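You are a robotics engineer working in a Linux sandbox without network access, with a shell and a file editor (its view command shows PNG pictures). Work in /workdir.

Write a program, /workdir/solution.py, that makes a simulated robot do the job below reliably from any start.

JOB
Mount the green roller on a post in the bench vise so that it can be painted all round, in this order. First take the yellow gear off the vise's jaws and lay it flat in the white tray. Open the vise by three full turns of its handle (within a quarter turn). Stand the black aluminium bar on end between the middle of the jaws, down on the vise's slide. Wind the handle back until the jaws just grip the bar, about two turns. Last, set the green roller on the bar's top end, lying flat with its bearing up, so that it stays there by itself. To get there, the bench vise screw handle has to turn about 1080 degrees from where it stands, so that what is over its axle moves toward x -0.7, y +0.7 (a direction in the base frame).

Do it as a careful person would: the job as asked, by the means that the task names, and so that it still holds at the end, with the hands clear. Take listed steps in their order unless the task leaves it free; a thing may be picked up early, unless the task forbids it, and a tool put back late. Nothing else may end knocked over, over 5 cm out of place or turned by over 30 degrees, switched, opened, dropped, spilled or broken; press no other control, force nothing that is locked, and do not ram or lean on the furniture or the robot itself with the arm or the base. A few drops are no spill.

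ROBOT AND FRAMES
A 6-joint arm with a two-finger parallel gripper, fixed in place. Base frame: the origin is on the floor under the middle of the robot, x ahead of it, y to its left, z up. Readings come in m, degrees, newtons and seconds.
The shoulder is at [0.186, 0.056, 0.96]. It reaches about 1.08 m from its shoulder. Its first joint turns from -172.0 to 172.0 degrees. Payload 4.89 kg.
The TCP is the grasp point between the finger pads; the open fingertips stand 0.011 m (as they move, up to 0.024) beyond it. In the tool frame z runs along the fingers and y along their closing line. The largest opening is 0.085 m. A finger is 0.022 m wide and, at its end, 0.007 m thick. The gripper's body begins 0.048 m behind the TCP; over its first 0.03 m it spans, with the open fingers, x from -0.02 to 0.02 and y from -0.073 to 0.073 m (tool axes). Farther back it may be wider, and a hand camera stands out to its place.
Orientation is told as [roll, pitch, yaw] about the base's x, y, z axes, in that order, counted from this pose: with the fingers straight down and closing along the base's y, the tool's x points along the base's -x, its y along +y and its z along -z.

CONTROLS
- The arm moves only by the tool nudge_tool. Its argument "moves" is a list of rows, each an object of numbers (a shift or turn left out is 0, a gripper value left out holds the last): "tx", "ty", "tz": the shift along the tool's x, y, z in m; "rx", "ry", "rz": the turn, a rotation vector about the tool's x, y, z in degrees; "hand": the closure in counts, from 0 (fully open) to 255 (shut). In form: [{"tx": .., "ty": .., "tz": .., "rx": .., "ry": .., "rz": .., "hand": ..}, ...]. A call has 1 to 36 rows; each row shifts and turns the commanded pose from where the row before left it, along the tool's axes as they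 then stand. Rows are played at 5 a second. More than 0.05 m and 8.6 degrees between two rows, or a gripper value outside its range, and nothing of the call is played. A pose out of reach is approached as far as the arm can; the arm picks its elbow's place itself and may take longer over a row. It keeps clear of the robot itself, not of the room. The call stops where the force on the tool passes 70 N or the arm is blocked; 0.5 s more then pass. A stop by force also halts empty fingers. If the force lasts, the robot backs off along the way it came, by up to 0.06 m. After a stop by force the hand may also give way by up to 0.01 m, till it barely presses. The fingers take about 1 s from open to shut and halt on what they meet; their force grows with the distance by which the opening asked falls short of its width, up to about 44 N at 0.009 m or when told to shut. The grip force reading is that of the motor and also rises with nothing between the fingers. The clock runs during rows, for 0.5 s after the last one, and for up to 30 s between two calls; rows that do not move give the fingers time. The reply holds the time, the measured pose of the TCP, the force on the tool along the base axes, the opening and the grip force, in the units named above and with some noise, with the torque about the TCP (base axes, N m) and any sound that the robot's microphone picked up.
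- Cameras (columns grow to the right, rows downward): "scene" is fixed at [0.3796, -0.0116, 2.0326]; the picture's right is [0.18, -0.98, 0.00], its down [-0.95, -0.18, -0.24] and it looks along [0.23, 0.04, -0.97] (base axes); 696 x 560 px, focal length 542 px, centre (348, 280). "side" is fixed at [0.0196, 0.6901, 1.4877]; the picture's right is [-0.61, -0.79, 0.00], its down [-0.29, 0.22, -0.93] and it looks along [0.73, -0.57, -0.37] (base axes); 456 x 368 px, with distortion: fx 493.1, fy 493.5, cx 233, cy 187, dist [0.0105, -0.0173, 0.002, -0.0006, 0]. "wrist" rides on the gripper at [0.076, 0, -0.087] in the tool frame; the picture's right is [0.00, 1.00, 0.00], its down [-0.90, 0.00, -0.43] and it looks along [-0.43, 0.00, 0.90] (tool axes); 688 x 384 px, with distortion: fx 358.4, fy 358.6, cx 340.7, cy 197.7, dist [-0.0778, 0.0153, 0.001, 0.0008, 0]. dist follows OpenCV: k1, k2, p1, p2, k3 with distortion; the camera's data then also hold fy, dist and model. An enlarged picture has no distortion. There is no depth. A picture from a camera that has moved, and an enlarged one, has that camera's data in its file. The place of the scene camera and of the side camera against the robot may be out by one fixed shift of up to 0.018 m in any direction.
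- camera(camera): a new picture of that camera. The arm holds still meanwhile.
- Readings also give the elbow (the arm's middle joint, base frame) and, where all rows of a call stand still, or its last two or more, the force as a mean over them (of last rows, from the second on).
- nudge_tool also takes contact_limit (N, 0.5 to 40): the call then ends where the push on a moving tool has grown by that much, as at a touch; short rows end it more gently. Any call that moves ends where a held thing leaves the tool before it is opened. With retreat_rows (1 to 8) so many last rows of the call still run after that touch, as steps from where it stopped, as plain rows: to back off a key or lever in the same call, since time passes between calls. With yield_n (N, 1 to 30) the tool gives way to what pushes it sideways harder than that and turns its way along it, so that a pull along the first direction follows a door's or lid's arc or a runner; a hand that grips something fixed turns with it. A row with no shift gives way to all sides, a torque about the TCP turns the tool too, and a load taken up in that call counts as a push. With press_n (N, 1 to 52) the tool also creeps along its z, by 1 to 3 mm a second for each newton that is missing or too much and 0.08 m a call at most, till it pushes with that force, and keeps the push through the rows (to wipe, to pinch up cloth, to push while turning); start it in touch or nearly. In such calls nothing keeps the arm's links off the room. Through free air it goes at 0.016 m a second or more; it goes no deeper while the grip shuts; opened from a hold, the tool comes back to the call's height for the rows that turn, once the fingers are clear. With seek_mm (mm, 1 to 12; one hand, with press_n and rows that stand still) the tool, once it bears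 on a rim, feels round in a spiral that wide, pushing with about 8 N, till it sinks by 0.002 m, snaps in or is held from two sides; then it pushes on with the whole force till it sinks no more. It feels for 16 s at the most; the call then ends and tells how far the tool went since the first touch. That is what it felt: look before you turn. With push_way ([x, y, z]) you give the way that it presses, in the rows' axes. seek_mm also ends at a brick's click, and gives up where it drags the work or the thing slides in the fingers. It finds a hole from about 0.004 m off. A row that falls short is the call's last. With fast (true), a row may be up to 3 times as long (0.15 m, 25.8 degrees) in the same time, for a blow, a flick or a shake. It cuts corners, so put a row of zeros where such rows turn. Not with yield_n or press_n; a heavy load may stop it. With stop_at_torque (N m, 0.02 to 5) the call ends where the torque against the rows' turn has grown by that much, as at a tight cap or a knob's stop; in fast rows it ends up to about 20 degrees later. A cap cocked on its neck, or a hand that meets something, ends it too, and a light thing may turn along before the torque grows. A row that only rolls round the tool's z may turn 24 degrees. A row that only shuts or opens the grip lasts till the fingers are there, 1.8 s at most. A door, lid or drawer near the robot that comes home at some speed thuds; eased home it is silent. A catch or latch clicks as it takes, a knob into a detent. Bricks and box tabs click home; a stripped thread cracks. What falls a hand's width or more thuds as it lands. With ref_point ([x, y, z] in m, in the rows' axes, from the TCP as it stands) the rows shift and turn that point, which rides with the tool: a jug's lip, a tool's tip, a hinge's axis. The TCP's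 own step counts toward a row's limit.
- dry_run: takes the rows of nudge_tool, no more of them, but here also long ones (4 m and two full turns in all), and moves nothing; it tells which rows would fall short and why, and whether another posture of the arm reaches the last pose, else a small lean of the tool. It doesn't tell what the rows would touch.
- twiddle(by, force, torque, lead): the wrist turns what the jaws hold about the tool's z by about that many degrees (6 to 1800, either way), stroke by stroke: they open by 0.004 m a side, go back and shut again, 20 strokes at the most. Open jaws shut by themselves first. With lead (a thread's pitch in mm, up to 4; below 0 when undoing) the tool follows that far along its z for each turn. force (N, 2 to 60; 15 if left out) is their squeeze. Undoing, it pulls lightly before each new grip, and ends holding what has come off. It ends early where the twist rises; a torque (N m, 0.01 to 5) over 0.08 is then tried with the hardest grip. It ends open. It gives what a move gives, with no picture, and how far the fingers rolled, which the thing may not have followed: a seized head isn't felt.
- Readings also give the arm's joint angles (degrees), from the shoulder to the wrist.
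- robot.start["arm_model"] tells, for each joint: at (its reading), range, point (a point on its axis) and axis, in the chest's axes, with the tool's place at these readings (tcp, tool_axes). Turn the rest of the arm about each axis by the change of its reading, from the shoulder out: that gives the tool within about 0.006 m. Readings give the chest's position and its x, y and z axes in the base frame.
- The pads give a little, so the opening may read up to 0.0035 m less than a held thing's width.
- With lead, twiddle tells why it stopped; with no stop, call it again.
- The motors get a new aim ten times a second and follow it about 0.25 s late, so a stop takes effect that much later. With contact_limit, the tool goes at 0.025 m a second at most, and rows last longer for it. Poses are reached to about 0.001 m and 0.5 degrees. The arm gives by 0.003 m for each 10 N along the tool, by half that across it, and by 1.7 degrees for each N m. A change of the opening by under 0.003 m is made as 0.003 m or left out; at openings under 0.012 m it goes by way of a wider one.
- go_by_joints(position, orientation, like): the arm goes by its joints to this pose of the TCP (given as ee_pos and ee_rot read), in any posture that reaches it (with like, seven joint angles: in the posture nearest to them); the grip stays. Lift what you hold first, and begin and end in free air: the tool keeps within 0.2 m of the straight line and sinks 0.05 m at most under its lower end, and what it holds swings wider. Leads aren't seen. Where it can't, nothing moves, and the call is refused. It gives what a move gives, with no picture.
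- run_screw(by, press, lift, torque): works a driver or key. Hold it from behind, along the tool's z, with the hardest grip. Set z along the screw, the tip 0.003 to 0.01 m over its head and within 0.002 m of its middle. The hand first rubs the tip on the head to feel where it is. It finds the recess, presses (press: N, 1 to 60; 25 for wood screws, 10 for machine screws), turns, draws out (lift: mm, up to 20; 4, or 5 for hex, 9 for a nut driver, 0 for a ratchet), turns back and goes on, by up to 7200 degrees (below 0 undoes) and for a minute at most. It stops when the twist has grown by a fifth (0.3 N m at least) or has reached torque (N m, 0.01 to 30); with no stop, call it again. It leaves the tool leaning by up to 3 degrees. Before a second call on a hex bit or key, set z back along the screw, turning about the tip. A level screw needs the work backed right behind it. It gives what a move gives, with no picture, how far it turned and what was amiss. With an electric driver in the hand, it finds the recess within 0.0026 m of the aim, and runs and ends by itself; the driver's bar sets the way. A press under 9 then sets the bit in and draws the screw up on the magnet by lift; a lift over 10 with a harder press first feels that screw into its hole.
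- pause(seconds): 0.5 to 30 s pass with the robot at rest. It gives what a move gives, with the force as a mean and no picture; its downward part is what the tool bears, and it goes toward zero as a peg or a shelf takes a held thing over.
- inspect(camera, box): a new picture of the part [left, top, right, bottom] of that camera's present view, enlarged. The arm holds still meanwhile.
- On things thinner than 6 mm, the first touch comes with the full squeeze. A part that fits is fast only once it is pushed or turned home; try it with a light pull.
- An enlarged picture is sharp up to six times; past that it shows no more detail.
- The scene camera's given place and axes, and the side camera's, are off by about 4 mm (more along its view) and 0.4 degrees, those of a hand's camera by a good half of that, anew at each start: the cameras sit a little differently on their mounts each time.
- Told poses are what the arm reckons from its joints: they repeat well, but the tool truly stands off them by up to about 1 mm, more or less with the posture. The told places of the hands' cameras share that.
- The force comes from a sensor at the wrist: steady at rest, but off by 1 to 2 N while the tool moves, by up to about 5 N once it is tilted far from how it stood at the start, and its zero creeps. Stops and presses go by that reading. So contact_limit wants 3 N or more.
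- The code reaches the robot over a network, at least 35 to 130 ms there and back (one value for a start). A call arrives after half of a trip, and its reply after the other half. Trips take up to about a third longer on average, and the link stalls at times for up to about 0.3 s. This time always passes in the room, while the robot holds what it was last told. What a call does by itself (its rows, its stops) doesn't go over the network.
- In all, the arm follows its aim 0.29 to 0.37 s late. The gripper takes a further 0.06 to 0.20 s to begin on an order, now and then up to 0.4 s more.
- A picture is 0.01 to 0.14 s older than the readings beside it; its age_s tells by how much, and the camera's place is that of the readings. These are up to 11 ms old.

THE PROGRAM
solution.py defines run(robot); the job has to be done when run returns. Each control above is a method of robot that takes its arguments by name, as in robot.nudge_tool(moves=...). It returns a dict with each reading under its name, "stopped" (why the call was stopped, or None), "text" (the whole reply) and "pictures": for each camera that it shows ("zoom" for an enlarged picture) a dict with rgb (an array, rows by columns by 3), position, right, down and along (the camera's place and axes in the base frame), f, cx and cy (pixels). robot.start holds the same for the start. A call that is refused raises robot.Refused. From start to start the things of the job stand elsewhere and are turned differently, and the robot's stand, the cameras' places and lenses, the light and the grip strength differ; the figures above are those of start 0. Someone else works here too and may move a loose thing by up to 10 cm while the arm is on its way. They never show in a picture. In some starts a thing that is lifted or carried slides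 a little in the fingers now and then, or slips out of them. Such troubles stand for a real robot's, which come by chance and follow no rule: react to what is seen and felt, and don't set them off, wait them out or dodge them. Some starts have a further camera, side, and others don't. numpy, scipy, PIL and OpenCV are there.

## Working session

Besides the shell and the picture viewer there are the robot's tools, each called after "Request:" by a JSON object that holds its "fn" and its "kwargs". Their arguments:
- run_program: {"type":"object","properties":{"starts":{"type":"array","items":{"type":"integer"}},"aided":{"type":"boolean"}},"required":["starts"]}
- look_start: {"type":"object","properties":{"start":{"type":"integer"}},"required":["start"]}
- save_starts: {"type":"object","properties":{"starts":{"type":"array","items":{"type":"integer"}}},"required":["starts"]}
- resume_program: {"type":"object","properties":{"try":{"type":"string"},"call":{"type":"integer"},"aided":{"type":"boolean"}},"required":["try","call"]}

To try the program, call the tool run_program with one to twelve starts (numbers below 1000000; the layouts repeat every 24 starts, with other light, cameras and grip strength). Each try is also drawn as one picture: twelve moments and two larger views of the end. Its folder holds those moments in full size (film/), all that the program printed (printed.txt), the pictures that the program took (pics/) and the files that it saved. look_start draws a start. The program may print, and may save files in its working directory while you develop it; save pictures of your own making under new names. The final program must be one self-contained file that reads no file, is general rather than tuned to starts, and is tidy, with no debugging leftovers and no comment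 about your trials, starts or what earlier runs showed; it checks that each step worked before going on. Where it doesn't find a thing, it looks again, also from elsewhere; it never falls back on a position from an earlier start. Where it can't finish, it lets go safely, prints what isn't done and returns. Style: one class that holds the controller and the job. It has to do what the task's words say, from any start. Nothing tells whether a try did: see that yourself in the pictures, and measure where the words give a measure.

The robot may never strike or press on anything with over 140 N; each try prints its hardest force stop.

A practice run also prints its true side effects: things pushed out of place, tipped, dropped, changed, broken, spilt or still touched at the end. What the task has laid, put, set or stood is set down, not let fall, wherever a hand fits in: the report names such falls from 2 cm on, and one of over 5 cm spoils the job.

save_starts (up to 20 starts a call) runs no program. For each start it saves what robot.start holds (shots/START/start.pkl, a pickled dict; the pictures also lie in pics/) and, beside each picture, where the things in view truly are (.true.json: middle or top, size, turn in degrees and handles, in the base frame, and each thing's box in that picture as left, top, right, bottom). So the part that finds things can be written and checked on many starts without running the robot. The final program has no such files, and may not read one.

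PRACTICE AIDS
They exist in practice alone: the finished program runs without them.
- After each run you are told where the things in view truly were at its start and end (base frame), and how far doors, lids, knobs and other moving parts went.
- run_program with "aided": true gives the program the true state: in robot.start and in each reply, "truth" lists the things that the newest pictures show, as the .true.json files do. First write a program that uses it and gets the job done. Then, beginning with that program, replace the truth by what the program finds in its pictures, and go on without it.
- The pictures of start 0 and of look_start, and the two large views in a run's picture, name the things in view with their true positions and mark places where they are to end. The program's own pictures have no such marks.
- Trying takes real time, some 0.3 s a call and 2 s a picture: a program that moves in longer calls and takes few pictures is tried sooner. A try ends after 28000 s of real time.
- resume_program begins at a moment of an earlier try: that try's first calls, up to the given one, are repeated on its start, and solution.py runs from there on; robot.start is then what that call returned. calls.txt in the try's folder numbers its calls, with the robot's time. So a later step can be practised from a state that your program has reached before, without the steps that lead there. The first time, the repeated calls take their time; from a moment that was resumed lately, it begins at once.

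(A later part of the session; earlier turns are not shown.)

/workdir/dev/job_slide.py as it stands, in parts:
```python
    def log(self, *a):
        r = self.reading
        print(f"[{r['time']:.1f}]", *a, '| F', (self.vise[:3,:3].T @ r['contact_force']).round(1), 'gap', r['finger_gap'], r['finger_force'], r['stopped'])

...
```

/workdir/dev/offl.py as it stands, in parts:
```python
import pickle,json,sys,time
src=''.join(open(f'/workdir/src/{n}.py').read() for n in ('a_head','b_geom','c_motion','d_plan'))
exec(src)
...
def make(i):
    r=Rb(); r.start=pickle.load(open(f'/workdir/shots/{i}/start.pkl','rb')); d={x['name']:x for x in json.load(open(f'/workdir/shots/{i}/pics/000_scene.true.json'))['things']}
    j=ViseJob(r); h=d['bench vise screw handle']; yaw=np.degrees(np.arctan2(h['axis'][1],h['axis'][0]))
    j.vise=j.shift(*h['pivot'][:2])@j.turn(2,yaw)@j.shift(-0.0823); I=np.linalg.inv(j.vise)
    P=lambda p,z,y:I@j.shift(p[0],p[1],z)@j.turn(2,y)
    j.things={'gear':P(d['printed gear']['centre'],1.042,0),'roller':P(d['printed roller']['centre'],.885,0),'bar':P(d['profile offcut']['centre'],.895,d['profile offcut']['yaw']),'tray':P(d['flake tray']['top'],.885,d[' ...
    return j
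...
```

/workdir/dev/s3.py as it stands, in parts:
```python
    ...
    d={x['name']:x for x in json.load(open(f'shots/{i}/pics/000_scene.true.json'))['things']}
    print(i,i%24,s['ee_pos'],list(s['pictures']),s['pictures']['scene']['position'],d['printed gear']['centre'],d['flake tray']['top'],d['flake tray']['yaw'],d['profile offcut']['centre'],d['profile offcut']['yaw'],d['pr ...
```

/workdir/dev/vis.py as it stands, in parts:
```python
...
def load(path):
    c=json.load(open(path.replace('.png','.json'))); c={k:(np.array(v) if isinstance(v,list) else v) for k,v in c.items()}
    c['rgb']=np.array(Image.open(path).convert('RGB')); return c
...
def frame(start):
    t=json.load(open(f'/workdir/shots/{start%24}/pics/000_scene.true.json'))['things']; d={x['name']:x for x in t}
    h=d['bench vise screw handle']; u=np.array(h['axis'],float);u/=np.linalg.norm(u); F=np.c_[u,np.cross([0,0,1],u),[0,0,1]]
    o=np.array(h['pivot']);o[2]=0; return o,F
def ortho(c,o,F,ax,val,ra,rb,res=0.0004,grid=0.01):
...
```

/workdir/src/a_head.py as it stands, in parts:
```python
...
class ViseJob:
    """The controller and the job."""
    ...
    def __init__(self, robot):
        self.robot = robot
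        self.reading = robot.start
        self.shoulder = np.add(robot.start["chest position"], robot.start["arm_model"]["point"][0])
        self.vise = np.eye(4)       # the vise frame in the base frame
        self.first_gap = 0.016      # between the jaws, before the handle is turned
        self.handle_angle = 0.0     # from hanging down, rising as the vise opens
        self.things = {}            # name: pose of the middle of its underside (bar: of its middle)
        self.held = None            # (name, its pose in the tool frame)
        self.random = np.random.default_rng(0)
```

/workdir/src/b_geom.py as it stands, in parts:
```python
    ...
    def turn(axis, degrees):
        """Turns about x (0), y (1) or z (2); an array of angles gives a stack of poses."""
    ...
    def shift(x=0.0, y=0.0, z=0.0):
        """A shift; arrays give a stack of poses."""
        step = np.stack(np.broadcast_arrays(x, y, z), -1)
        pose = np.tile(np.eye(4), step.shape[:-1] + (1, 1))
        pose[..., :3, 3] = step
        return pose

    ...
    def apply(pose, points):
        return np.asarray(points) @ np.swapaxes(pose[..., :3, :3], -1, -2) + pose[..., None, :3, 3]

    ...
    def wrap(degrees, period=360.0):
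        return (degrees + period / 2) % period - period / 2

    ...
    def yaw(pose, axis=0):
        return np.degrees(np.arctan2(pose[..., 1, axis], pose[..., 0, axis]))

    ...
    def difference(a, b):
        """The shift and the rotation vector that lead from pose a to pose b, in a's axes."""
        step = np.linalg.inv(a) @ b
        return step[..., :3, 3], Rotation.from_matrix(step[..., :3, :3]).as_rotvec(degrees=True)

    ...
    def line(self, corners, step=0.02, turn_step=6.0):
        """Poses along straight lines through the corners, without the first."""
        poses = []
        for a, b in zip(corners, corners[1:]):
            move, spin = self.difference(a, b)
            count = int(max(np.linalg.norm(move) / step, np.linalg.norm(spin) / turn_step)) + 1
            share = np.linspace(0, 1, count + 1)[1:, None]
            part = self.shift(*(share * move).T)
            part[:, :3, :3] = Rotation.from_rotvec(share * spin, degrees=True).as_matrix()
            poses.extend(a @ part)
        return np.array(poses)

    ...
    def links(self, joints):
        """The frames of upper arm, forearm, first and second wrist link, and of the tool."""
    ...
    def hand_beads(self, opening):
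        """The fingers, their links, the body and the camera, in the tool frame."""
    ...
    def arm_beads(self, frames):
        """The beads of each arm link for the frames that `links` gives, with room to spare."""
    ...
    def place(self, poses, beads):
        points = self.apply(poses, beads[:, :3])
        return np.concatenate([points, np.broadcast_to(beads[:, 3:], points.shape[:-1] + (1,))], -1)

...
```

Request:
{"fn": "run_program", "kwargs": {"starts": [12,5,4], "aided": true}}

```text
start 12: the program ran to its end; ended at 112 s after 97 calls; force stops 0; side effects: none; picture: runs/012_start12/film.png
truly, at the start (base frame, m): printed gear middle [0.27, -0.5, 1.051], turned 180.0 degrees; flake tray top [0.88, -0.505, 0.889], turned -90.0 degrees; bench vise screw handle middle [0.186, -0.495, 0.927], turned to 360.0 degrees (shut -1080.0, open 5400.0); profile offcut middle [0.522, -0.524, 0.895], turned 146.0 degrees; printed roller middle [0.76, -0.5, 0.893], turned 180.0 degrees; bench vise jaw middle [0.294, -0.495, 0.965], slid to 0.004 (shut -0.012, open 0.06)
truly, at the end (base frame, m): printed gear middle [0.27, -0.5, 1.051], turned 180.0 degrees; flake tray top [0.88, -0.505, 0.889], turned -90.0 degrees; bench vise screw handle middle [0.186, -0.495, 0.927], turned to 360.0 degrees (shut -1080.0, open 5400.0); profile offcut middle [0.522, -0.524, 0.895], turned 146.0 degrees; printed roller middle [0.759, -0.499, 0.893], turned -165.0 degrees; second printed roller bearing middle [0.759, -0.499, 0.904], slid to 0.0 (shut 0.0, open 0.006); flake tray middle [0.88, -0.505, 0.905], turned -90.0 degrees; cube printer power switch middle [0.93, -0.635, 0.936], turned to -12.0 degrees (shut -12.0, open 12.0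); cube printer print button middle [1.016, -0.621, 0.933], slid to -0.0 (shut 0.0, open 0.003); test cube middle [0.515, -0.675, 0.973], turned -170.0 degrees; cube printer home button middle [1.043, -0.621, 0.933], slid to -0.0 (shut 0.0, open 0.003); green-trim printer bed middle [0.515, -0.705, 0.954], slid to -0.0 (shut -0.02, open 0.12); cube printer unload button middle [1.07, -0.621, 0.933], slid to -0.0 (shut 0.0, open 0.003); green-trim printer print head middle [0.545, -0.734, 1.103], slid to 0.0 (shut -0.08, open 0.14); green-trim printer gantry middle [0.565, -0.756, 1.1], slid to -0.0 (shut -0.09, open 0.095); cube printer load button middle [1.097, -0.621, 0.933], slid to -0.0 (shut 0.0, open 0.003)
truly, parts that move: bench vise screw handle turns from -1080 (shut) to 5400 (open) degrees: 360 at the start, 360 to 360 on the way, 360 at the end; bench vise jaw slides from -12 (shut) to 60 (open) mm: 4 at the start, 4 to 4 on the way, 4 at the end; second printed roller bearing slides from 0 (shut) to 6 (open) mm: 0 at the start, 0 to 0 on the way, 0 at the end; cube printer power switch turns from -12 (shut) to 12 (open) degrees: -12 at the start, -12 to -12 on the way, -12 at the end; green-trim printer bed slides from -20 (shut) to 120 (open) mm: -0 at the start, -0 to -0 on the way, -0 at the end; cube printer print button slides from 0 (shut) to 3 (open) mm: -0 at the start, -0 to -0 on the way, -0 at the end; green-trim printer print head slides from -80 (shut) to 140 (open) mm: 0 at the start, 0 to 0 on the way, 0 at the end; green-trim printer gantry slides from -90 (shut) to 95 (open) mm: -0 at the start, -0 to -0 on the way, -0 at the end
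E roller grip [ 0.7  0.7 14.   0.  50.1 30.1]
E   t 16.2 d 28 z 0.10 [  1.    0.  113.2   0.   31.2   1.6] stopped in row 2: the held thing left the tool; th
E roller grip [ 0.2  0.7 14.7  0.  48.4 30.7]
E roller grip [-0.3 -0.2 13.9  0.  48.4 30.4]
TypeError: cannot unpack non-iterable NoneType object

start 5: the program ran to its end; ended at 110 s after 102 calls; force stops 0; side effects: none; picture: runs/012_start5/film.png
truly, at the start (base frame, m): printed gear middle [0.37, -0.5, 1.051], turned 180.0 degrees; flake tray top [0.98, -0.505, 0.889], turned -90.0 degrees; bench vise screw handle middle [0.286, -0.495, 0.927], turned to 360.0 degrees (shut -1080.0, open 5400.0); profile offcut middle [0.77, -0.515, 0.895], turned -70.0 degrees; bench vise jaws top [0.367, -0.495, 0.977], turned 180.0 degrees; printed roller middle [0.86, -0.5, 0.893], turned 180.0 degrees; bench vise jaw middle [0.394, -0.495, 0.965], slid to 0.004 (shut -0.012, open 0.06)
truly, at the end (base frame, m): printed gear middle [0.37, -0.5, 1.051], turned 180.0 degrees; flake tray top [0.98, -0.505, 0.889], turned -90.0 degrees; bench vise screw handle middle [0.286, -0.495, 0.927], turned to 360.0 degrees (shut -1080.0, open 5400.0); profile offcut middle [0.77, -0.515, 0.895], turned -70.0 degrees; bench vise jaws top [0.367, -0.495, 0.977], turned 180.0 degrees; printed roller middle [0.861, -0.501, 0.893], turned -179.0 degrees; second printed roller bearing middle [0.861, -0.501, 0.904], slid to 0.0 (shut 0.0, open 0.006); flake tray middle [0.98, -0.505, 0.905], turned -90.0 degrees; cube printer power switch middle [1.03, -0.635, 0.936], turned to -12.0 degrees (shut -12.0, open 12.0); cube printer right levelling wheel middle [1.035, -0.705, 0.961], turned to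 180.0 degrees (shut 0.0, open 270.0); cube printer print button middle [1.116, -0.621, 0.933], slid to -0.0 (shut 0.0, open 0.003); test cube middle [0.615, -0.675, 0.973], turned -170.0 degrees; cube printer home button middle [1.143, -0.621, 0.933], slid to -0.0 (shut 0.0, open 0.003); green-trim printer bed middle [0.615, -0.705, 0.954], slid to -0.0 (shut -0.02, open 0.12); cube printer unload button middle [1.17, -0.621, 0.933], slid to -0.0 (shut 0.0, open 0.003); green-trim printer print head middle [0.645, -0.734, 1.103], slid to 0.0 (shut -0.08, open 0.14)
truly, parts that move: bench vise screw handle turns from -1080 (shut) to 5400 (open) degrees: 360 at the start, 360 to 360 on the way, 360 at the end; bench vise jaw slides from -12 (shut) to 60 (open) mm: 4 at the start, 4 to 4 on the way, 4 at the end; second printed roller bearing slides from 0 (shut) to 6 (open) mm: 0 at the start, 0 to 0 on the way, 0 at the end; cube printer power switch turns from -12 (shut) to 12 (open) degrees: -12 at the start, -12 to -12 on the way, -12 at the end; cube printer right levelling wheel turns from 0 (shut) to 270 (open) degrees: 180 at the start, 180 to 180 on the way, 180 at the end; cube printer print button slides from 0 (shut) to 3 (open) mm: -0 at the start, -0 to -0 on the way, -0 at the end; cube printer home button slides from 0 (shut) to 3 (open) mm: -0 at the start, -0 to -0 on the way, -0 at the end; green-trim printer bed slides from -20 (shut) to 120 (open) mm: -0 at the start, -0 to -0 on the way, -0 at the end
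E roller grip [-2.8 -0.6 17.1  0.  48.4 39.3]
E roller grip [-3.2 -0.2 16.8  0.  48.4 38.7]
E roller grip [-2.9  0.  16.8  0.  48.4 39.1]
TypeError: cannot unpack non-iterable NoneType object

start 4: the program ran to its end; ended at 88 s after 85 calls; force stops 0; side effects: none; picture: runs/012_start4/film.png
truly, at the start (base frame, m): printed gear middle [0.474, -0.658, 1.051], turned -135.0 degrees; flake tray top [0.968, -0.161, 0.889], turned 152.0 degrees; bench vise screw handle middle [0.411, -0.713, 0.927], turned to 360.0 degrees (shut -1080.0, open 5400.0); profile offcut middle [0.673, -0.462, 0.895], turned 144.0 degrees; bench vise jaws top [0.468, -0.656, 0.977], turned -135.0 degrees; printed roller middle [0.82, -0.311, 0.893], turned -135.0 degrees
truly, at the end (base frame, m): printed gear middle [0.474, -0.658, 1.051], turned -135.0 degrees; flake tray top [0.968, -0.161, 0.889], turned 152.0 degrees; bench vise screw handle middle [0.411, -0.713, 0.927], turned to 360.0 degrees (shut -1080.0, open 5400.0); profile offcut middle [0.673, -0.462, 0.895], turned 144.0 degrees; bench vise jaws top [0.468, -0.656, 0.977], turned -135.0 degrees; printed roller middle [0.812, -0.314, 0.893], turned -126.0 degrees; second printed roller bearing middle [0.812, -0.314, 0.904], slid to 0.0 (shut 0.0, open 0.006); flake tray middle [0.968, -0.161, 0.905], turned 152.0 degrees; cube printer power switch middle [1.036, -0.286, 0.936], turned to -12.0 degrees (shut -12.0, open 12.0); cube printer right levelling wheel middle [1.089, -0.332, 0.961], turned to 180.0 degrees (shut 0.0, open 270.0); cube printer print button middle [1.086, -0.215, 0.933], slid to -0.0 (shut 0.0, open 0.003); test cube middle [0.771, -0.608, 0.973], turned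 -125.0 degrees; green-trim printer bed middle [0.792, -0.629, 0.954], slid to -0.0 (shut -0.02, open 0.12); cube printer home button middle [1.106, -0.196, 0.933], slid to -0.0 (shut 0.0, open 0.003); cube printer unload button middle [1.125, -0.177, 0.933], slid to -0.0 (shut 0.0, open 0.003); green-trim printer print head middle [0.834, -0.629, 1.103], slid to 0.0 (shut -0.08, open 0.14)
truly, parts that move: bench vise screw handle turns from -1080 (shut) to 5400 (open) degrees: 360 at the start, 360 to 360 on the way, 360 at the end; second printed roller bearing slides from 0 (shut) to 6 (open) mm: 0 at the start, 0 to 0 on the way, 0 at the end; cube printer power switch turns from -12 (shut) to 12 (open) degrees: -12 at the start, -12 to -12 on the way, -12 at the end; cube printer right levelling wheel turns from 0 (shut) to 270 (open) degrees: 180 at the start, 180 to 180 on the way, 180 at the end; cube printer print button slides from 0 (shut) to 3 (open) mm: -0 at the start, -0 to -0 on the way, -0 at the end; cube printer home button slides from 0 (shut) to 3 (open) mm: -0 at the start, -0 to -0 on the way, -0 at the end; green-trim printer bed slides from -20 (shut) to 120 (open) mm: -0 at the start, -0 to -0 on the way, -0 at the end; green-trim printer print head slides from -80 (shut) to 140 (open) mm: 0 at the start, 0 to 0 on the way, 0 at the end
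E roller grip [-1.4  0.1 16.   0.  49.5 26. ]
E   t 18.8 d 36 z 0.02 [-9.4 -0.7 34.9  0.  24.6  0.5] stopped in row 2: the held thing left the tool; th
E roller grip [-1.7  0.1 16.1  0.  48.8 26.1]
E   t 1.0 d 2 z 0.02 [-2.2  0.3 18.3  1.  48.4 18. ]
E   t 3.2 d 6 z 0.06 [-15.2  -3.1  74.9   0.   30.    1.3] stopped in row 2: the held thing left the tool; th
E roller grip [-1.4  0.3 16.1  0.  48.8 25.4]
TypeError: cannot unpack non-iterable NoneType object
```

```bash
cd /workdir; cat > dev/t.py <<'E'
import sys; sys.path.insert(0,'/workdir/dev')
from vis import *
ims=[]
for i in (0,1,2,3,4,9,10,11,16,21,1003,1006):
    c=load(f'shots/{i}/pics/000_scene.png'); o,F=frame(i)
    ims.append(ortho(c,o,F,2,0.915,(-0.92,0.06),(-0.09,0.14),res=0.0013,grid=0))
Image.fromarray(np.vstack([np.hstack(ims[i:i+2]) for i in range(0,12,2)])).save('v/a.png')
E
python3 dev/t.py
```

```text
(no output)
```

View /workdir/v/a.png

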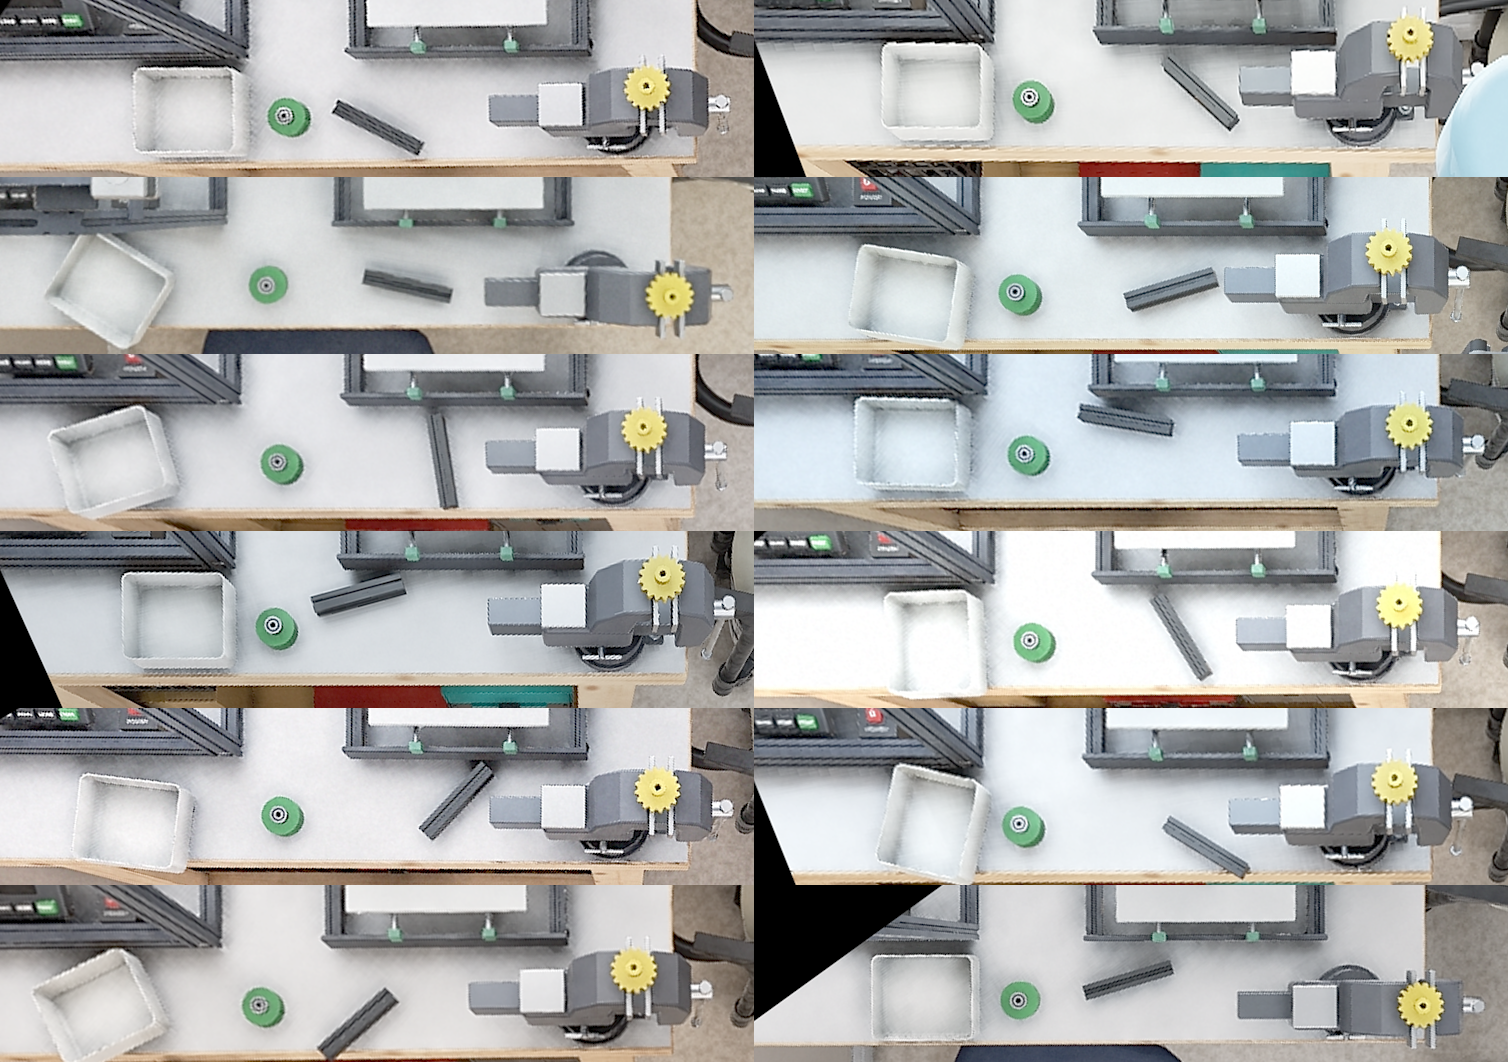

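```bash
cd /workdir; cat > src/e_see.py <<'E'

    # -------------------------------------------------------------------- seeing

    def look(self, camera="wrist"):
        """A new picture with its camera's pose in the base frame; the robot's own parts are blanked."""
        view = dict(self.robot.camera(camera=camera)["pictures"][camera], pose=np.eye(4))
        view["pose"][:3] = np.transpose([view[key] for key in ("right", "down", "along", "position")])
        view["pose"] = view["pose"] @ self.mounts[camera]
        beads = [self.place(self.tool, self.hand_beads(self.opening))]
        beads = np.vstack(beads + self.arm_beads(self.links(self.joints)) * (camera != "wrist"))
        depths = self.apply(np.linalg.inv(self.eye(view)), beads[:, :3])[:, 2]
        hidden = np.zeros(view["rgb"].shape[:2], np.uint8)
        for pixel, radius, depth in zip(self.project(view, beads[:, :3]), beads[:, 3], depths):
            if depth > radius + 0.02:
                cv2.circle(hidden, tuple(map(int, pixel)), int(view["f"] * (radius + 0.001) / depth) + 1, 1, -1)
        rgb = cv2.GaussianBlur(np.float32(view["rgb"]) / 255, (0, 0), 0.7)
        rgb[hidden > 0] = np.nan
        red, green, blue = np.moveaxis(rgb, -1, 0)
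        total = red + green + blue + 0.1
        light = np.log(total / np.nanpercentile(total, 85))
        view["maps"] = {"gear": np.clip(10 * (np.minimum(red, green) - blue) / total - 1, 0, 1),
                        "roller": np.clip(10 * (green - np.maximum(red, blue)) / total - 0.3, 0, 1),
                        "bar": -1.5 * light, "vise": 2 * light, "tray": np.where(light > -0.9, 10 * light, np.nan)}
        return view

    def eye(self, view):
        return np.linalg.inv(self.vise) @ view["pose"]

    def project(self, view, points):
        """The pixels at which points appear; far outside the picture for points behind the camera."""
        local = self.apply(np.linalg.inv(self.eye(view)), points)
        x, y = np.moveaxis(local[..., :2] / np.maximum(local[..., 2:], 1e-4), -1, 0).clip(-3, 3)
        k1, k2, p1, p2, k3 = view.get("dist", np.zeros(5))
        r = np.minimum(x * x + y * y, 2)
        gain = 1 + r * (k1 + r * (k2 + r * k3))
        x, y = x * gain + 2 * p1 * x * y + p2 * (r + 2 * x * x), y * gain + p1 * (r + 2 * y * y) + 2 * p2 * x * y
        return np.stack([view["cx"] + view["f"] * x, view["cy"] + view.get("fy", view["f"]) * y], -1) - 0.5

    def sample(self, view, name, points):
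        """How much each point looks like the named thing; not a number where it is not seen."""
        column, row = np.moveaxis(self.project(view, points), -1, 0)
        return map_coordinates(view["maps"][name], [row, column], order=1, cval=np.nan)

    @staticmethod
    def edges(segments, spacing=0.004):
        """Rows of (point, normal) along segments given as (end, end, normal)."""
        rows = []
        for a, b, normal in segments:
            count = int(np.linalg.norm(np.subtract(b, a)) / spacing) + 1
            points = a + np.outer(np.arange(0.5, count) / count, np.subtract(b, a))
            rows.append(np.c_[points, np.tile(normal / np.linalg.norm(normal), (count, 1))])
        return np.vstack(rows)

    def vise_outline(self):
        """Edges on the fixed part of the vise and round it, with normals toward their darker side."""
        plate, anvil, bench = self.JAW_Z - 0.0005, 0.9826, self.BENCH_Z
        near = [((-0.1357, -0.021, anvil), (-0.1357, 0.021, anvil), (-1, 0, 0)),
                ((-0.083, -0.021, anvil), (-0.083, 0.021, anvil), (1, 0, 0))]
        for s in (-1, 1):
            near += [((-0.132, s * 0.0253, anvil), (-0.087, s * 0.0253, anvil), (0, s, 0)),
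                     ((-0.0055, s * 0.026, plate), (-0.0055, s * 0.042, plate), (-1, 0, 0)),
                     ((0.0, s * 0.026, plate), (0.0, s * 0.042, plate), (1, 0, 0))]
        far = [((-0.45, -0.0506, bench), (-0.13, -0.0506, bench), (0, -1, 0)),
               ((0.049, 0.06, bench), (0.049, 0.28, bench), (1, 0, 0))]
        return np.vstack([self.edges(near, 0.002), self.edges(far, 0.008)])

    def jaw_outline(self):
        """Edges on the parts that the screw moves, counted from the moving jaw's face."""
        plate, tail = self.JAW_Z - 0.0005, self.SLIDE_Z
        segments = [((-0.2175, -0.012, tail), (-0.2175, 0.012, tail), (1, 0, 0))]
        for s in (-1, 1):
            segments += [((0.0, s * 0.026, plate), (0.0, s * 0.042, plate), (-1, 0, 0)),
                         ((0.0055, s * 0.026, plate), (0.0055, s * 0.042, plate), (1, 0, 0))]
        return self.edges(segments, 0.001)

    def outline(self, name, view, pose):
        """The silhouette of a thing in its own frame, with outward normals; of the tray, the rim's inner edge."""
        if name == "tray":
            (x, y), z = self.TRAY_HALF - 0.0025, self.TRAY_HEIGHT - 0.001
            return self.edges([((-0.045, s * y, z), (0.045, s * y, z), (0, -s, 0)) for s in (-1, 1)]
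                              + [((s * x, -0.035, z), (s * x, 0.035, z), (-s, 0, 0)) for s in (-1, 1)])
        if name == "bar":
            corners = np.array(list(itertools.product((-0.5, 0.5), repeat=3)))
            corners *= self.BAR_LENGTH, self.BAR_WIDTH, self.BAR_WIDTH
        else:
            radius, top = {"gear": (self.GEAR_RADIUS - 0.002, self.GEAR_DISC),
                           "roller": (self.ROLLER_RADIUS, self.ROLLER_HEIGHT)}[name]
            corners = self.apply(self.turn(2, np.arange(0, 360, 10)), [(radius, 0, 0), (radius, 0, top)]).reshape(-1, 3)
        pixels = np.float32(self.project(view, self.apply(pose, corners)))
        hull = corners[cv2.convexHull(pixels, returnPoints=False)[:, 0]]
        eye = (np.linalg.inv(pose) @ self.eye(view))[:3, 3]
        ends = np.roll(hull, -1, 0)
        normals = np.cross(ends - hull, eye - hull)
        normals *= np.sign(((hull - corners.mean(0)) * normals).sum(1))[:, None]
        return self.edges(zip(hull, ends, normals), 0.002)

    def contrast(self, view, name, outline, poses, width):
        """For each pose and outline point, how much more the inside looks like the thing than the outside."""
        depth = np.linalg.norm(self.eye(view)[:3, 3] - poses.reshape(-1, 4, 4)[0, :3, 3] * (1, 1, 0) - (0, 0, 1))
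        step = max(width, depth / view["f"]) * outline[:, 3:]
        inner, outer = (self.sample(view, name, self.apply(poses, outline[:, :3] + s * step)) for s in (-1, 1))
        return np.tanh(inner - outer)

    def fit(self, views, name, pose, steps, outline=None):
        """Climb from the pose to where the outline fits best; gives that pose and how well it fits.

        The steps are the first ones along x, y, z and about x, y, z of the thing; it gets four times as far.
        """
        grid = np.array(list(itertools.product(*(step * np.arange(-2, 3) if step else [0] for step in steps))))
        width = max(steps[:3])
        while width > 0.00015:
            outlines = [self.outline(name, view, pose) if outline is None else outline for view in views]
            poses = self.shift(*grid[:, :3].T)
            poses[:, :3, :3] = Rotation.from_rotvec(grid[:, 3:], degrees=True).as_matrix()
            poses = pose @ poses
            scores = sum(np.nansum(self.contrast(view, name, edges, poses, 1.5 * width), -1)
                         for view, edges in zip(views, outlines))
            pose = poses[np.argmax(scores - 1e-3 * np.abs(grid).sum(1))]
            grid, width = 0.6 * grid, 0.6 * width
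        found = np.concatenate([self.contrast(view, name, edges, pose, 0.002) for view, edges in zip(views, outlines)])
        return pose, np.nansum(found) / max(np.isfinite(found).sum(), 0.5 * len(found))

    def spot_vise(self, view):
        """The pose of the vise, from the yellow gear on its jaws and the edges round it, and how well it fits."""
        count, _, sizes, middles = cv2.connectedComponentsWithStats(np.uint8(view["maps"]["gear"] > 0.5))
        eye, outline = self.eye(view), np.vstack([self.vise_outline(), self.jaw_outline()[::3] + (self.jaw_gap, 0, 0, 0, 0, 0)])
        fits = [(np.eye(4), 0.0)]
        for blob in 1 + np.argsort(-sizes[1:, cv2.CC_STAT_AREA])[:3]:
            ray = eye[:3, :3] @ np.append((middles[blob] - (view["cx"], view["cy"])) / view["f"], 1)
            x, y, _ = eye[:3, 3] + ray * (self.JAW_Z + self.GEAR_DISC - eye[2, 3]) / ray[2]
            dx, dy, spin = np.array(list(itertools.product(*[np.arange(-0.015, 0.016, 0.005)] * 2, range(0, 360, 3)))).T
            poses = self.shift(x + dx, y + dy) @ self.turn(2, spin)
            best = poses[np.nansum(self.contrast(view, "vise", outline, poses, 0.006), -1).argmax()]
            fits.append(self.fit([view], "vise", best, (0.003, 0.003, 0, 0, 0, 1.0), outline))
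        return max(fits, key=lambda fit: fit[1])
E
sed -i 's/^        self.held = None            # (name, its pose in the tool frame)$/&\n        self.mounts = {"wrist": np.eye(4), "scene": np.eye(4)}      # corrections of the cameras'"'"' told poses/' src/a_head.py
cat > dev/see.py <<'E'
import pickle,json,sys,time,glob,os
src=''.join(open(f'/workdir/src/{n}.py').read() for n in ('a_head','b_geom','c_motion','d_plan','e_see'))
exec(src)
from PIL import Image
np.set_printoptions(precision=4,suppress=True,linewidth=200)
class Rb:
    def camera(s,camera): return {'pictures':{camera:s.pic}}
def truth(i):
    d={x['name']:x for x in json.load(open(f'/workdir/shots/{i%24}/pics/000_scene.true.json'))['things']}
    h=d['bench vise screw handle']; yaw=np.degrees(np.arctan2(h['axis'][1],h['axis'][0])); j=ViseJob
    V=j.shift(*h['pivot'][:2])@j.turn(2,yaw)@j.shift(-0.0823); I=np.linalg.inv(V); P=lambda p,z,y:I@j.shift(p[0],p[1],z)@j.turn(2,y)
    return V,{'gear':P(d['printed gear']['centre'],1.042,0),'roller':P(d['printed roller']['centre'],.885,0),'bar':P(d['profile offcut']['centre'],.895,d['profile offcut']['yaw']),'tray':P(d['flake tray']['top'],.885,d['flake tray']['yaw']+90)}
def job(i):
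    r=Rb(); r.start=pickle.load(open(f'/workdir/shots/{i}/start.pkl','rb')); r.pic=r.start['pictures']['scene']; return ViseJob(r)
def wrist(j,path,gap=.085):
    c=json.load(open(path.replace('.png','.json'))); c['rgb']=np.array(Image.open(path).convert('RGB')); j.robot.pic=c
    r,dn,al,p=(np.array(c[k]) for k in ('right','down','along','position'))
    z=-0.431*dn+0.902*al; z/=np.linalg.norm(z); R=np.c_[np.cross(r,z),r,z]
    j.reading=dict(j.reading,ee_pos=p-R@j.CAMERA_AT,ee_rot=Rotation.from_matrix(R@np.diag([-1,1,-1])).as_euler('xyz',degrees=True),finger_gap=gap)
    return j.look()
def err(j,a,b,period=360): return np.r_[1000*(a[:3,3]-b[:3,3]),j.wrap(j.yaw(a)-j.yaw(b),period)].round(1)
def draw(j,view,rows,scale=1):
    im=np.array(view['rgb']).copy(); im[np.isnan(view['maps']['vise'])]//=2
    for p in j.project(view,rows): cv2.circle(im,(int(p[0]*8),int(p[1]*8)),6,(255,0,0),-1,cv2.LINE_AA,3)
    return cv2.resize(im,None,fx=scale,fy=scale,interpolation=cv2.INTER_AREA)
SHOTS=sorted(int(os.path.basename(d)) for d in glob.glob('/workdir/shots/*'))
E
cat > dev/t.py <<'E'
import sys; sys.path.insert(0,'/workdir/dev')
from see import *
for i in SHOTS:
    j=job(i); t=time.time(); v=j.look('scene'); V,q=j.spot_vise(v); T,_=truth(i)
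    print(i,err(j,V,T),round(q,2),'%.1fs'%(time.time()-t),end=' | ')
E
python3 dev/t.py
```

```text
0 [-12.7  -7.1   0.    2.7] 0.57 1.0s | 1 [-1.9 -7.4  0.  -1.4] 0.57 2.3s | 2 [-2.1  8.6  0.   0.8] 0.64 0.8s | 3 [-10.7  10.    0.   -0. ] 0.58 2.7s | 4 [-9.8 -4.1  0.  -1.1] 0.56 2.5s | 5 [16.3  2.6  0.   0.2] 0.66 2.6s | 6 [ 17.2 -15.1   0.    2.7] 0.55 2.6s | 7 [-14.5   1.8   0.    2.8] 0.53 2.7s | 8 [ 9.8 17.8  0.  -0.6] 0.55 0.9s | 9 [ 2.  -8.6  0.  -0.4] 0.57 0.9s | 10 [16.1  4.7  0.  -0.5] 0.62 2.3s | 11 [-5.2  1.   0.  -1.1] 0.53 2.4s | 12 [-1.8 16.5  0.  -0.4] 0.58 0.9s | 13 [ 6.2 -8.9  0.   1.3] 0.56 0.8s | 14 [11.3 -7.4  0.   0.2] 0.62 0.8s | 15 [ 7.7  1.3  0.  -0.1] 0.54 0.8s | 16 [-10.4   5.6   0.   -0.9] 0.61 0.9s | 17 [10.6 -3.4  0.  -0.4] 0.58 0.9s | 18 [-12.6  -7.4   0.    1. ] 0.53 0.9s | 19 [  9.6 -12.3   0.   -0.3] 0.6 0.8s | 20 [ -6.3 -10.6   0.   -1.5] 0.51 2.4s | 21 [ 6.4 14.1  0.  -0.7] 0.57 2.6s | 22 [-8.2  6.   0.  -1.3] 0.57 0.8s | 23 [-1.7 12.5  0.  -0.8] 0.56 2.5s | 24 [-4.  -5.9  0.  -0.7] 0.51 2.4s | 25 [-7.  19.9  0.  -0.6] 0.6 2.4s | 26 [ 1.3  5.6  0.  -1. ] 0.59 2.1s | 27 [23.7 10.3  0.   1.6] 0.56 0.7s | 28 [-0.1 10.2  0.  -0.7] 0.59 0.7s | 29 [-7.4 -7.8  0.  -1. ] 0.58 0.8s | 30 [ -4.3 -17.2   0.    2. ] 0.6 0.7s | 31 [-4.5 15.1  0.   2.8] 0.53 2.2s | 32 [12.4 20.8  0.  -0.1] 0.59 0.7s | 33 [-10.   14.9   0.   -0.7] 0.54 0.8s | 43 [ 1.9 14.4  0.  -1.3] 0.56 0.8s | 67 [ 3.7 17.9  0.  -0.7] 0.6 0.7s | 1003 [15.1  7.9  0.   3.4] 0.55 2.2s | 1004 [ -9.3 -17.8   0.    3.2] 0.48 2.2s | 1005 [-11.6  14.9   0.   -0.8] 0.63 0.8s | 1006 [ 9.2 11.5  0.   0.7] 0.69 0.7s | 1007 [-0.4  1.1  0.  -0.9] 0.57 2.1s | 1008 [14.8 -4.9  0.  -0.6] 0.63 0.8s | 1009 [-1.1 -1.   0.   3.5] 0.49 2.2s | 1010 [ 7.9  4.7  0.  -1. ] 0.57 2.3s | 
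```

```bash
cd /workdir; cat > dev/t.py <<'E'
import sys; sys.path.insert(0,'/workdir/dev')
from see import *
ims=[]
for i in (0,1003,1,7):
    j=job(i); v=j.look('scene'); V,q=j.spot_vise(v)
    o=np.vstack([j.vise_outline(), j.jaw_outline()[::3]+(.016,0,0,0,0,0)]); P=j.apply(V,o[:,:3]); uv=j.project(v,P); c=j.project(v,j.apply(V,[(-.1,0.04,.95)]))[0].astype(int)
    im=cv2.resize(np.pad(v['rgb'],((100,100),(100,100),(0,0)))[c[1]:c[1]+200,c[0]:c[0]+200],None,fx=3,fy=3,interpolation=cv2.INTER_CUBIC)
    for p in (uv-c+100+.5)*3-.5: cv2.circle(im,(int(p[0]*8),int(p[1]*8)),8,(255,0,0),-1,cv2.LINE_AA,3)
    ims.append(im)
Image.fromarray(np.vstack([np.hstack(ims[:2]),np.hstack(ims[2:])])).save('v/a.png')
E
python3 dev/t.py
```

```text
(no output)
```

View /workdir/v/a.png

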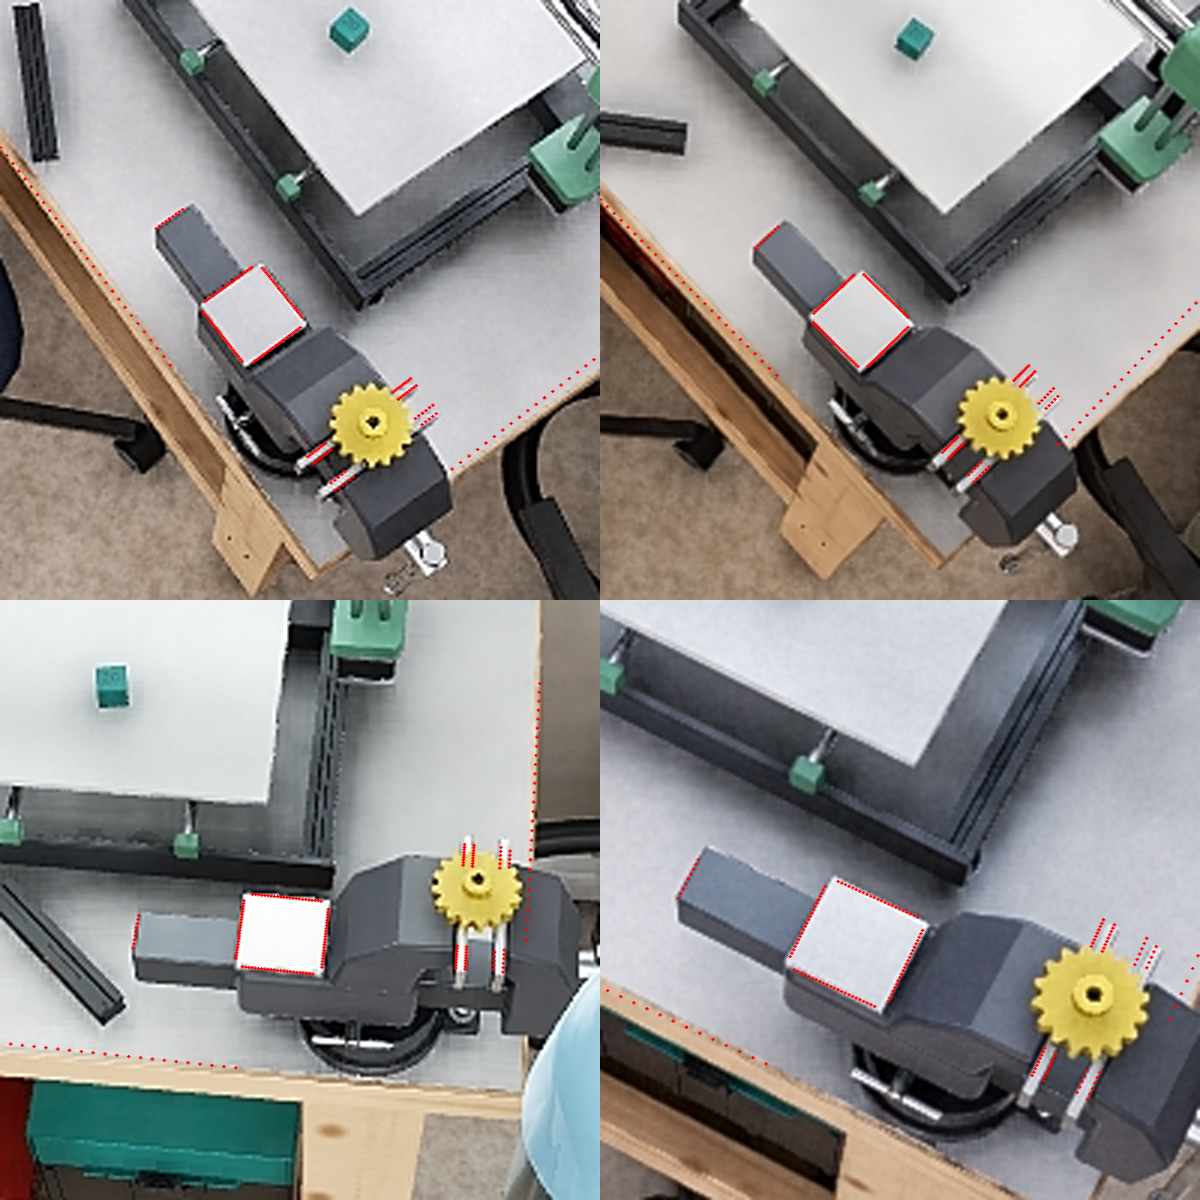

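```bash
cd /workdir; python3 - <<'E'
s=open('src/e_see.py').read()
s=s.replace('''"bar": -1.5 * light, "vise": 2 * light, "tray": np.where(light > -0.9, 10 * light, np.nan)}''','''"bar": -1.5 * light, "vise": 2.5 * np.log(blue + 0.03),
                        "tray": np.where(light > -0.9, 10 * light, np.nan)}''')
s=s.replace("far = [((-0.45, -0.0506","far = [((-0.55, -0.0506").replace("self.edges(far, 0.008)","self.edges(far, 0.005)")
open('src/e_see.py','w').write(s)
E
cat > dev/t.py <<'E'
import sys; sys.path.insert(0,'/workdir/dev')
from see import *
R=[]
for i in SHOTS:
    j=job(i); t=time.time(); v=j.look('scene'); V,q=j.spot_vise(v); T,_=truth(i); R.append(np.r_[err(j,V,T),q])
R=np.array(R); print(R[:,3]); print(R[:,4].round(2))
for run in sorted(glob.glob('runs/011_start*')+glob.glob('runs/008_start*')):
    i=int(run.split('start')[1]); j=job(i); T,_=truth(i); V,q=j.spot_vise(j.look('scene')); j.vise=V
    o=np.vstack([j.vise_outline(), j.jaw_outline()[::3]+(.016,0,0,0,0,0)]); out=[]
    for f in sorted(glob.glob(run+'/pics/*_wrist.png'))[2:5]:
        v=wrist(j,f); t=time.time(); P,q=j.spot_vise(v); out.append(f'{err(j,V@P,T)} {q:.2f}')
    print(i,*out)
E
python3 dev/t.py
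```

```text
[ 0.5 -0.9  0.5  0.   0.4  0.4 -0.1 -0.   0.2  0.2 -0.3 -0.7  0.2  0.8  0.1  0.3 -0.6  0.1  0.4  0.   0.4 -0.2 -0.8 -0.2 -0.3 -0.3 -0.2 -0.5 -0.2 -0.4 -0.3  0.2  0.2 -0.1 -0.7 -0.1  0.3 -0.4 -0.5
  0.8 -0.6  0.4 -0.1 -0.2]
[0.64 0.56 0.78 0.64 0.6  0.74 0.63 0.62 0.6  0.64 0.64 0.52 0.66 0.69 0.74 0.61 0.66 0.66 0.64 0.65 0.51 0.6  0.62 0.6  0.57 0.65 0.65 0.65 0.68 0.63 0.63 0.59 0.64 0.63 0.59 0.63 0.6  0.6  0.7
 0.78 0.63 0.74 0.53 0.62]
0 [ 0.2 -0.1  0.   0.6] 0.69 [ 1.3  0.5  0.  -0.1] 0.72 [ 0.  -0.8  0.  -0.3] 0.82
1 [ 0.5 -4.4  0.   0.2] 0.62 [-2.1  0.5  0.  -0.4] 0.66 [ 1.   3.6  0.  -0.4] 0.80
16 [ 0.   0.1  0.  -0. ] 0.50 [-0.7 -0.7  0.   0.1] 0.66 [-2.1  1.3  0.  -0.4] 0.77
22 [-0.7 -1.6  0.   0.6] 0.69 [-0.9 -0.4  0.   0.1] 0.74 [ 0.3  1.1  0.  -0.1] 0.83
4 [ 1.5  2.2  0.  -0. ] 0.54 [ 1.4 -1.1  0.  -0.2] 0.74 [-1.6  0.3  0.  -0.3] 0.69
8 [ 2.2 -0.7  0.  -0.3] 0.78 [-0.2 -0.1  0.  -0.1] 0.75 [ 0.  -3.4  0.   0.5] 0.71
1 [ 0.6 -4.3  0.   0.3] 0.62 [-2.2  0.3  0.  -0.4] 0.68 [ 1.   3.2  0.  -0.3] 0.81
12 [ 2.3 -1.3  0.   0.3] 0.66 [-0.1 -3.   0.  -0.4] 0.69 [-3.5  0.7  0.  -0.5] 0.76
17 [ 0.2 -5.   0.   0.3] 0.69 [-4.   1.8  0.  -0. ] 0.72 [1.5 4.2 0.  0.3] 0.85
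20 [-0.9 -0.5  0.   0.9] 0.65 [0.4 2.1 0.  0.2] 0.74 [2.3 0.8 0.  0.3] 0.85
4 [ 2.5  1.4  0.  -0.1] 0.65 [ 1.6 -0.9  0.  -0.2] 0.73 [-1.8 -0.2  0.  -0.3] 0.71
5 [-1.9 -5.3  0.   0.6] 0.73 [-3.9  0.8  0.  -0.1] 0.72 [1.  2.1 0.  0. ] 0.74
```

```bash
cd /workdir; python3 - <<'E'
s=open('src/e_see.py').read()
s=s.replace('''    def look(self, camera="wrist"):
        """A new picture with its camera's pose in the base frame; the robot's own parts are blanked."""
        view = dict(self.robot.camera(camera=camera)["pictures"][camera], pose=np.eye(4))
''','''    def look(self, camera="wrist"):
        """A new picture with its camera's pose in the base frame; the robot's own parts are blanked."""
        view = dict(self.robot.camera(camera=camera)["pictures"][camera], camera=camera, pose=np.eye(4))
''').replace('''        view["pose"] = view["pose"] @ self.mounts[camera]
''','').replace('''np.linalg.inv(self.vise) @ view["pose"]''','''np.linalg.inv(self.vise) @ view["pose"] @ self.mounts[view["camera"]]''')
s=s.replace('''        eye, outline = self.eye(view), np.vstack([self.vise_outline(), self.jaw_outline()[::3] + (self.jaw_gap, 0, 0, 0, 0, 0)])
''','''        eye, outline = self.eye(view), self.vise_outline()
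''')
s=s.replace('''            poses = self.shift(*grid[:, :3].T)
            poses[:, :3, :3] = Rotation.from_rotvec(grid[:, 3:], degrees=True).as_matrix()
            poses = pose @ poses
''','''            poses = pose @ self.motion(grid[:, :3], grid[:, 3:])
''')
s+='''
    def calibrate(self, views):
        """Settle the vise's pose, and how the hand's camera sits on its mount, from differently turned views."""
        outline, first = self.vise_outline(), self.vise
        marks = outline[::8, :3]
        spread = np.array([0.02, 0.02, 2.0, 0.002, 0.002, 0.002, 0.3, 0.3, 0.3])

        def adopt(shares):
            x = shares * spread
            self.vise = first @ self.shift(x[0], x[1]) @ self.turn(2, x[2])
            self.mounts["wrist"] = self.motion(x[3:6], x[6:])

        def misfit(shares):
            adopt(shares)
            apart = [(self.project(view, marks) - pixels)[shown].ravel() for view, (pixels, shown) in zip(views, seen)]
            return np.concatenate([*apart, 2 * shares])

        for step in (0.003, 0.001, 0.0005):
            fits = [self.fit([view], "vise", np.eye(4), (step, step, step / 2, 0, 0, 200 * step), outline) for view in views]
            seen = [(self.project(view, self.apply(pose, marks)), np.isfinite(self.sample(view, "vise", marks)))
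                    for view, (pose, _) in zip(views, fits)]
            adopt(least_squares(misfit, np.zeros(9)).x)
        return min(quality for _, quality in fits)
'''
open('src/e_see.py','w').write(s)
s=open('src/b_geom.py').read()
s=s.replace('''    @staticmethod
    def apply(''','''    def motion(self, move, spin):
        """Poses from shifts and rotation vectors."""
        pose = self.shift(*np.moveaxis(move, -1, 0))
        pose[..., :3, :3] = Rotation.from_rotvec(spin, degrees=True).as_matrix()
        return pose

    @staticmethod
    def apply(''')
s=s.replace('''            part = self.shift(*(share * move).T)
            part[:, :3, :3] = Rotation.from_rotvec(share * spin, degrees=True).as_matrix()
            poses.extend(a @ part)
''','''            poses.extend(a @ self.motion(share * move, share * spin))
''')
open('src/b_geom.py','w').write(s)
E
cat > dev/t.py <<'E'
import sys; sys.path.insert(0,'/workdir/dev')
from see import *
for run in sorted(glob.glob('runs/011_start*')+glob.glob('runs/008_start*')):
    i=int(run.split('start')[1]); j=job(i); T,_=truth(i); V,q=j.spot_vise(j.look('scene')); j.vise=V
    vs=[wrist(j,f) for f in sorted(glob.glob(run+'/pics/*_wrist.png'))[2:5]]
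    j.vise=V@j.spot_vise(vs[0])[0]; t=time.time()
    q=j.calibrate(vs); m,s=j.difference(np.eye(4),j.mounts['wrist'])
    g=[j.fit([v],'vise',j.shift(.016),(.002,0,0,0,0,0),j.jaw_outline()) for v in vs]
    print(i,(1000*(np.linalg.inv(T)@j.vise)[:2,3]).round(1),err(j,j.vise,T)[3],round(q,2),(1000*m).round(1),s.round(2),'gap',[(round(1000*p[0,3],2),round(q,2)) for p,q in g],'%.1fs'%(time.time()-t))
E
python3 dev/t.py | sed 's/np.float64//g; s/np.float32//g'
```

```text
0 [-0.1  0.2] 0.0 0.7 [-0.8  0.4 -0.6] [0.24 0.03 0.04] gap [((16.87), (0.76)), ((16.0), (0.64)), ((15.85), (0.6))] 2.0s
1 [-1.1  0.3] -0.1 0.58 [ 1.9  0.8 -0.3] [-0.02  0.29  0.04] gap [((17.2), (0.74)), ((15.8), (0.32)), ((15.52), (0.6))] 2.2s
16 [ 0.7 -2.2] -0.2 0.54 [-1.2 -0.8  4.1] [0.28 0.06 0.1 ] gap [((16.8), (0.46)), ((17.65), (0.18)), ((15.36), (0.53))] 2.4s
22 [0.  0.2] 0.2 0.7 [0.  1.  0.7] [0.15 0.12 0.04] gap [((16.92), (0.76)), ((16.08), (0.65)), ((16.16), (0.64))] 2.2s
4 [-0.7 -0.5] -0.3 0.65 [ 0.  -1.2 -1.8] [ 0.09 -0.08 -0.  ] gap [((17.57), (-0.06)), ((15.84), (0.76)), ((16.17), (0.74))] 2.5s
8 [1.7 0.8] -0.1 0.73 [-1.8  1.  -1.8] [ 0.14 -0.02  0.09] gap [((15.48), (0.61)), ((15.76), (0.55)), ((17.03), (0.76))] 2.5s
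1 [-1.1  0.2] -0.1 0.59 [ 1.8  0.8 -0.4] [-0.01  0.3   0.04] gap [((17.2), (0.73)), ((15.75), (0.33)), ((15.68), (0.58))] 1.6s
12 [0.4 0.2] -0.2 0.62 [-0.1 -1.5 -4.4] [0.17 0.16 0.06] gap [((16.31), (0.79)), ((15.58), (0.2)), ((15.52), (0.57))] 1.4s
17 [-0.2 -0.1] 0.2 0.62 [ 2.9  0.9 -2.1] [-0.06  0.33  0.01] gap [((16.31), (0.69)), ((15.76), (0.77)), ((16.0), (0.64))] 1.3s
20 [-0.9 -0.6] 0.4 0.65 [-0.5  1.9  0.9] [0.17 0.06 0.04] gap [((16.87), (0.8)), ((16.42), (0.66)), ((15.76), (0.6))] 1.2s
4 [-0.8 -0.6] -0.3 0.71 [-0.3 -1.  -1.3] [ 0.19 -0.03  0.03] gap [((16.52), (0.33)), ((15.84), (0.75)), ((16.47), (0.69))] 1.9s
5 [0.7 1.1] 0.2 0.75 [ 1.4  2.8 -2.5] [0.05 0.22 0.03] gap [((16.77), (0.69)), ((16.08), (0.65)), ((15.46), (0.61))] 2.2s
```

```bash
cd /workdir; cat > dev/t.py <<'E'
import sys; sys.path.insert(0,'/workdir/dev')
from see import *
ims=[]
for run in ('runs/008_start16','runs/011_start1'):
    i=int(run.split('start')[1]); j=job(i); T,_=truth(i); V,q=j.spot_vise(j.look('scene')); j.vise=V
    vs=[wrist(j,f) for f in sorted(glob.glob(run+'/pics/*_wrist.png'))[2:5]]
    j.vise=V@j.spot_vise(vs[0])[0]; j.calibrate(vs)
    for v in vs:
        P=np.vstack([j.vise_outline(), j.jaw_outline()[::3]+(.016,0,0,0,0,0)])[:,:3]; uv=j.project(v,P); c=j.project(v,[(-.06,0,1.0)])[0].astype(int)
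        im=cv2.resize(np.pad(v['rgb'],((130,130),(130,130),(0,0)))[c[1]:c[1]+260,c[0]:c[0]+260],None,fx=2,fy=2,interpolation=cv2.INTER_CUBIC)
        for p in (uv-c+130+.5)*2-.5: cv2.circle(im,(int(p[0]*8),int(p[1]*8)),6,(255,0,0),-1,cv2.LINE_AA,3)
        ims.append(im)
Image.fromarray(np.vstack([np.hstack(ims[:3]),np.hstack(ims[3:])])).save('v/a.png')
E
python3 dev/t.py
```

```text
(no output)
```

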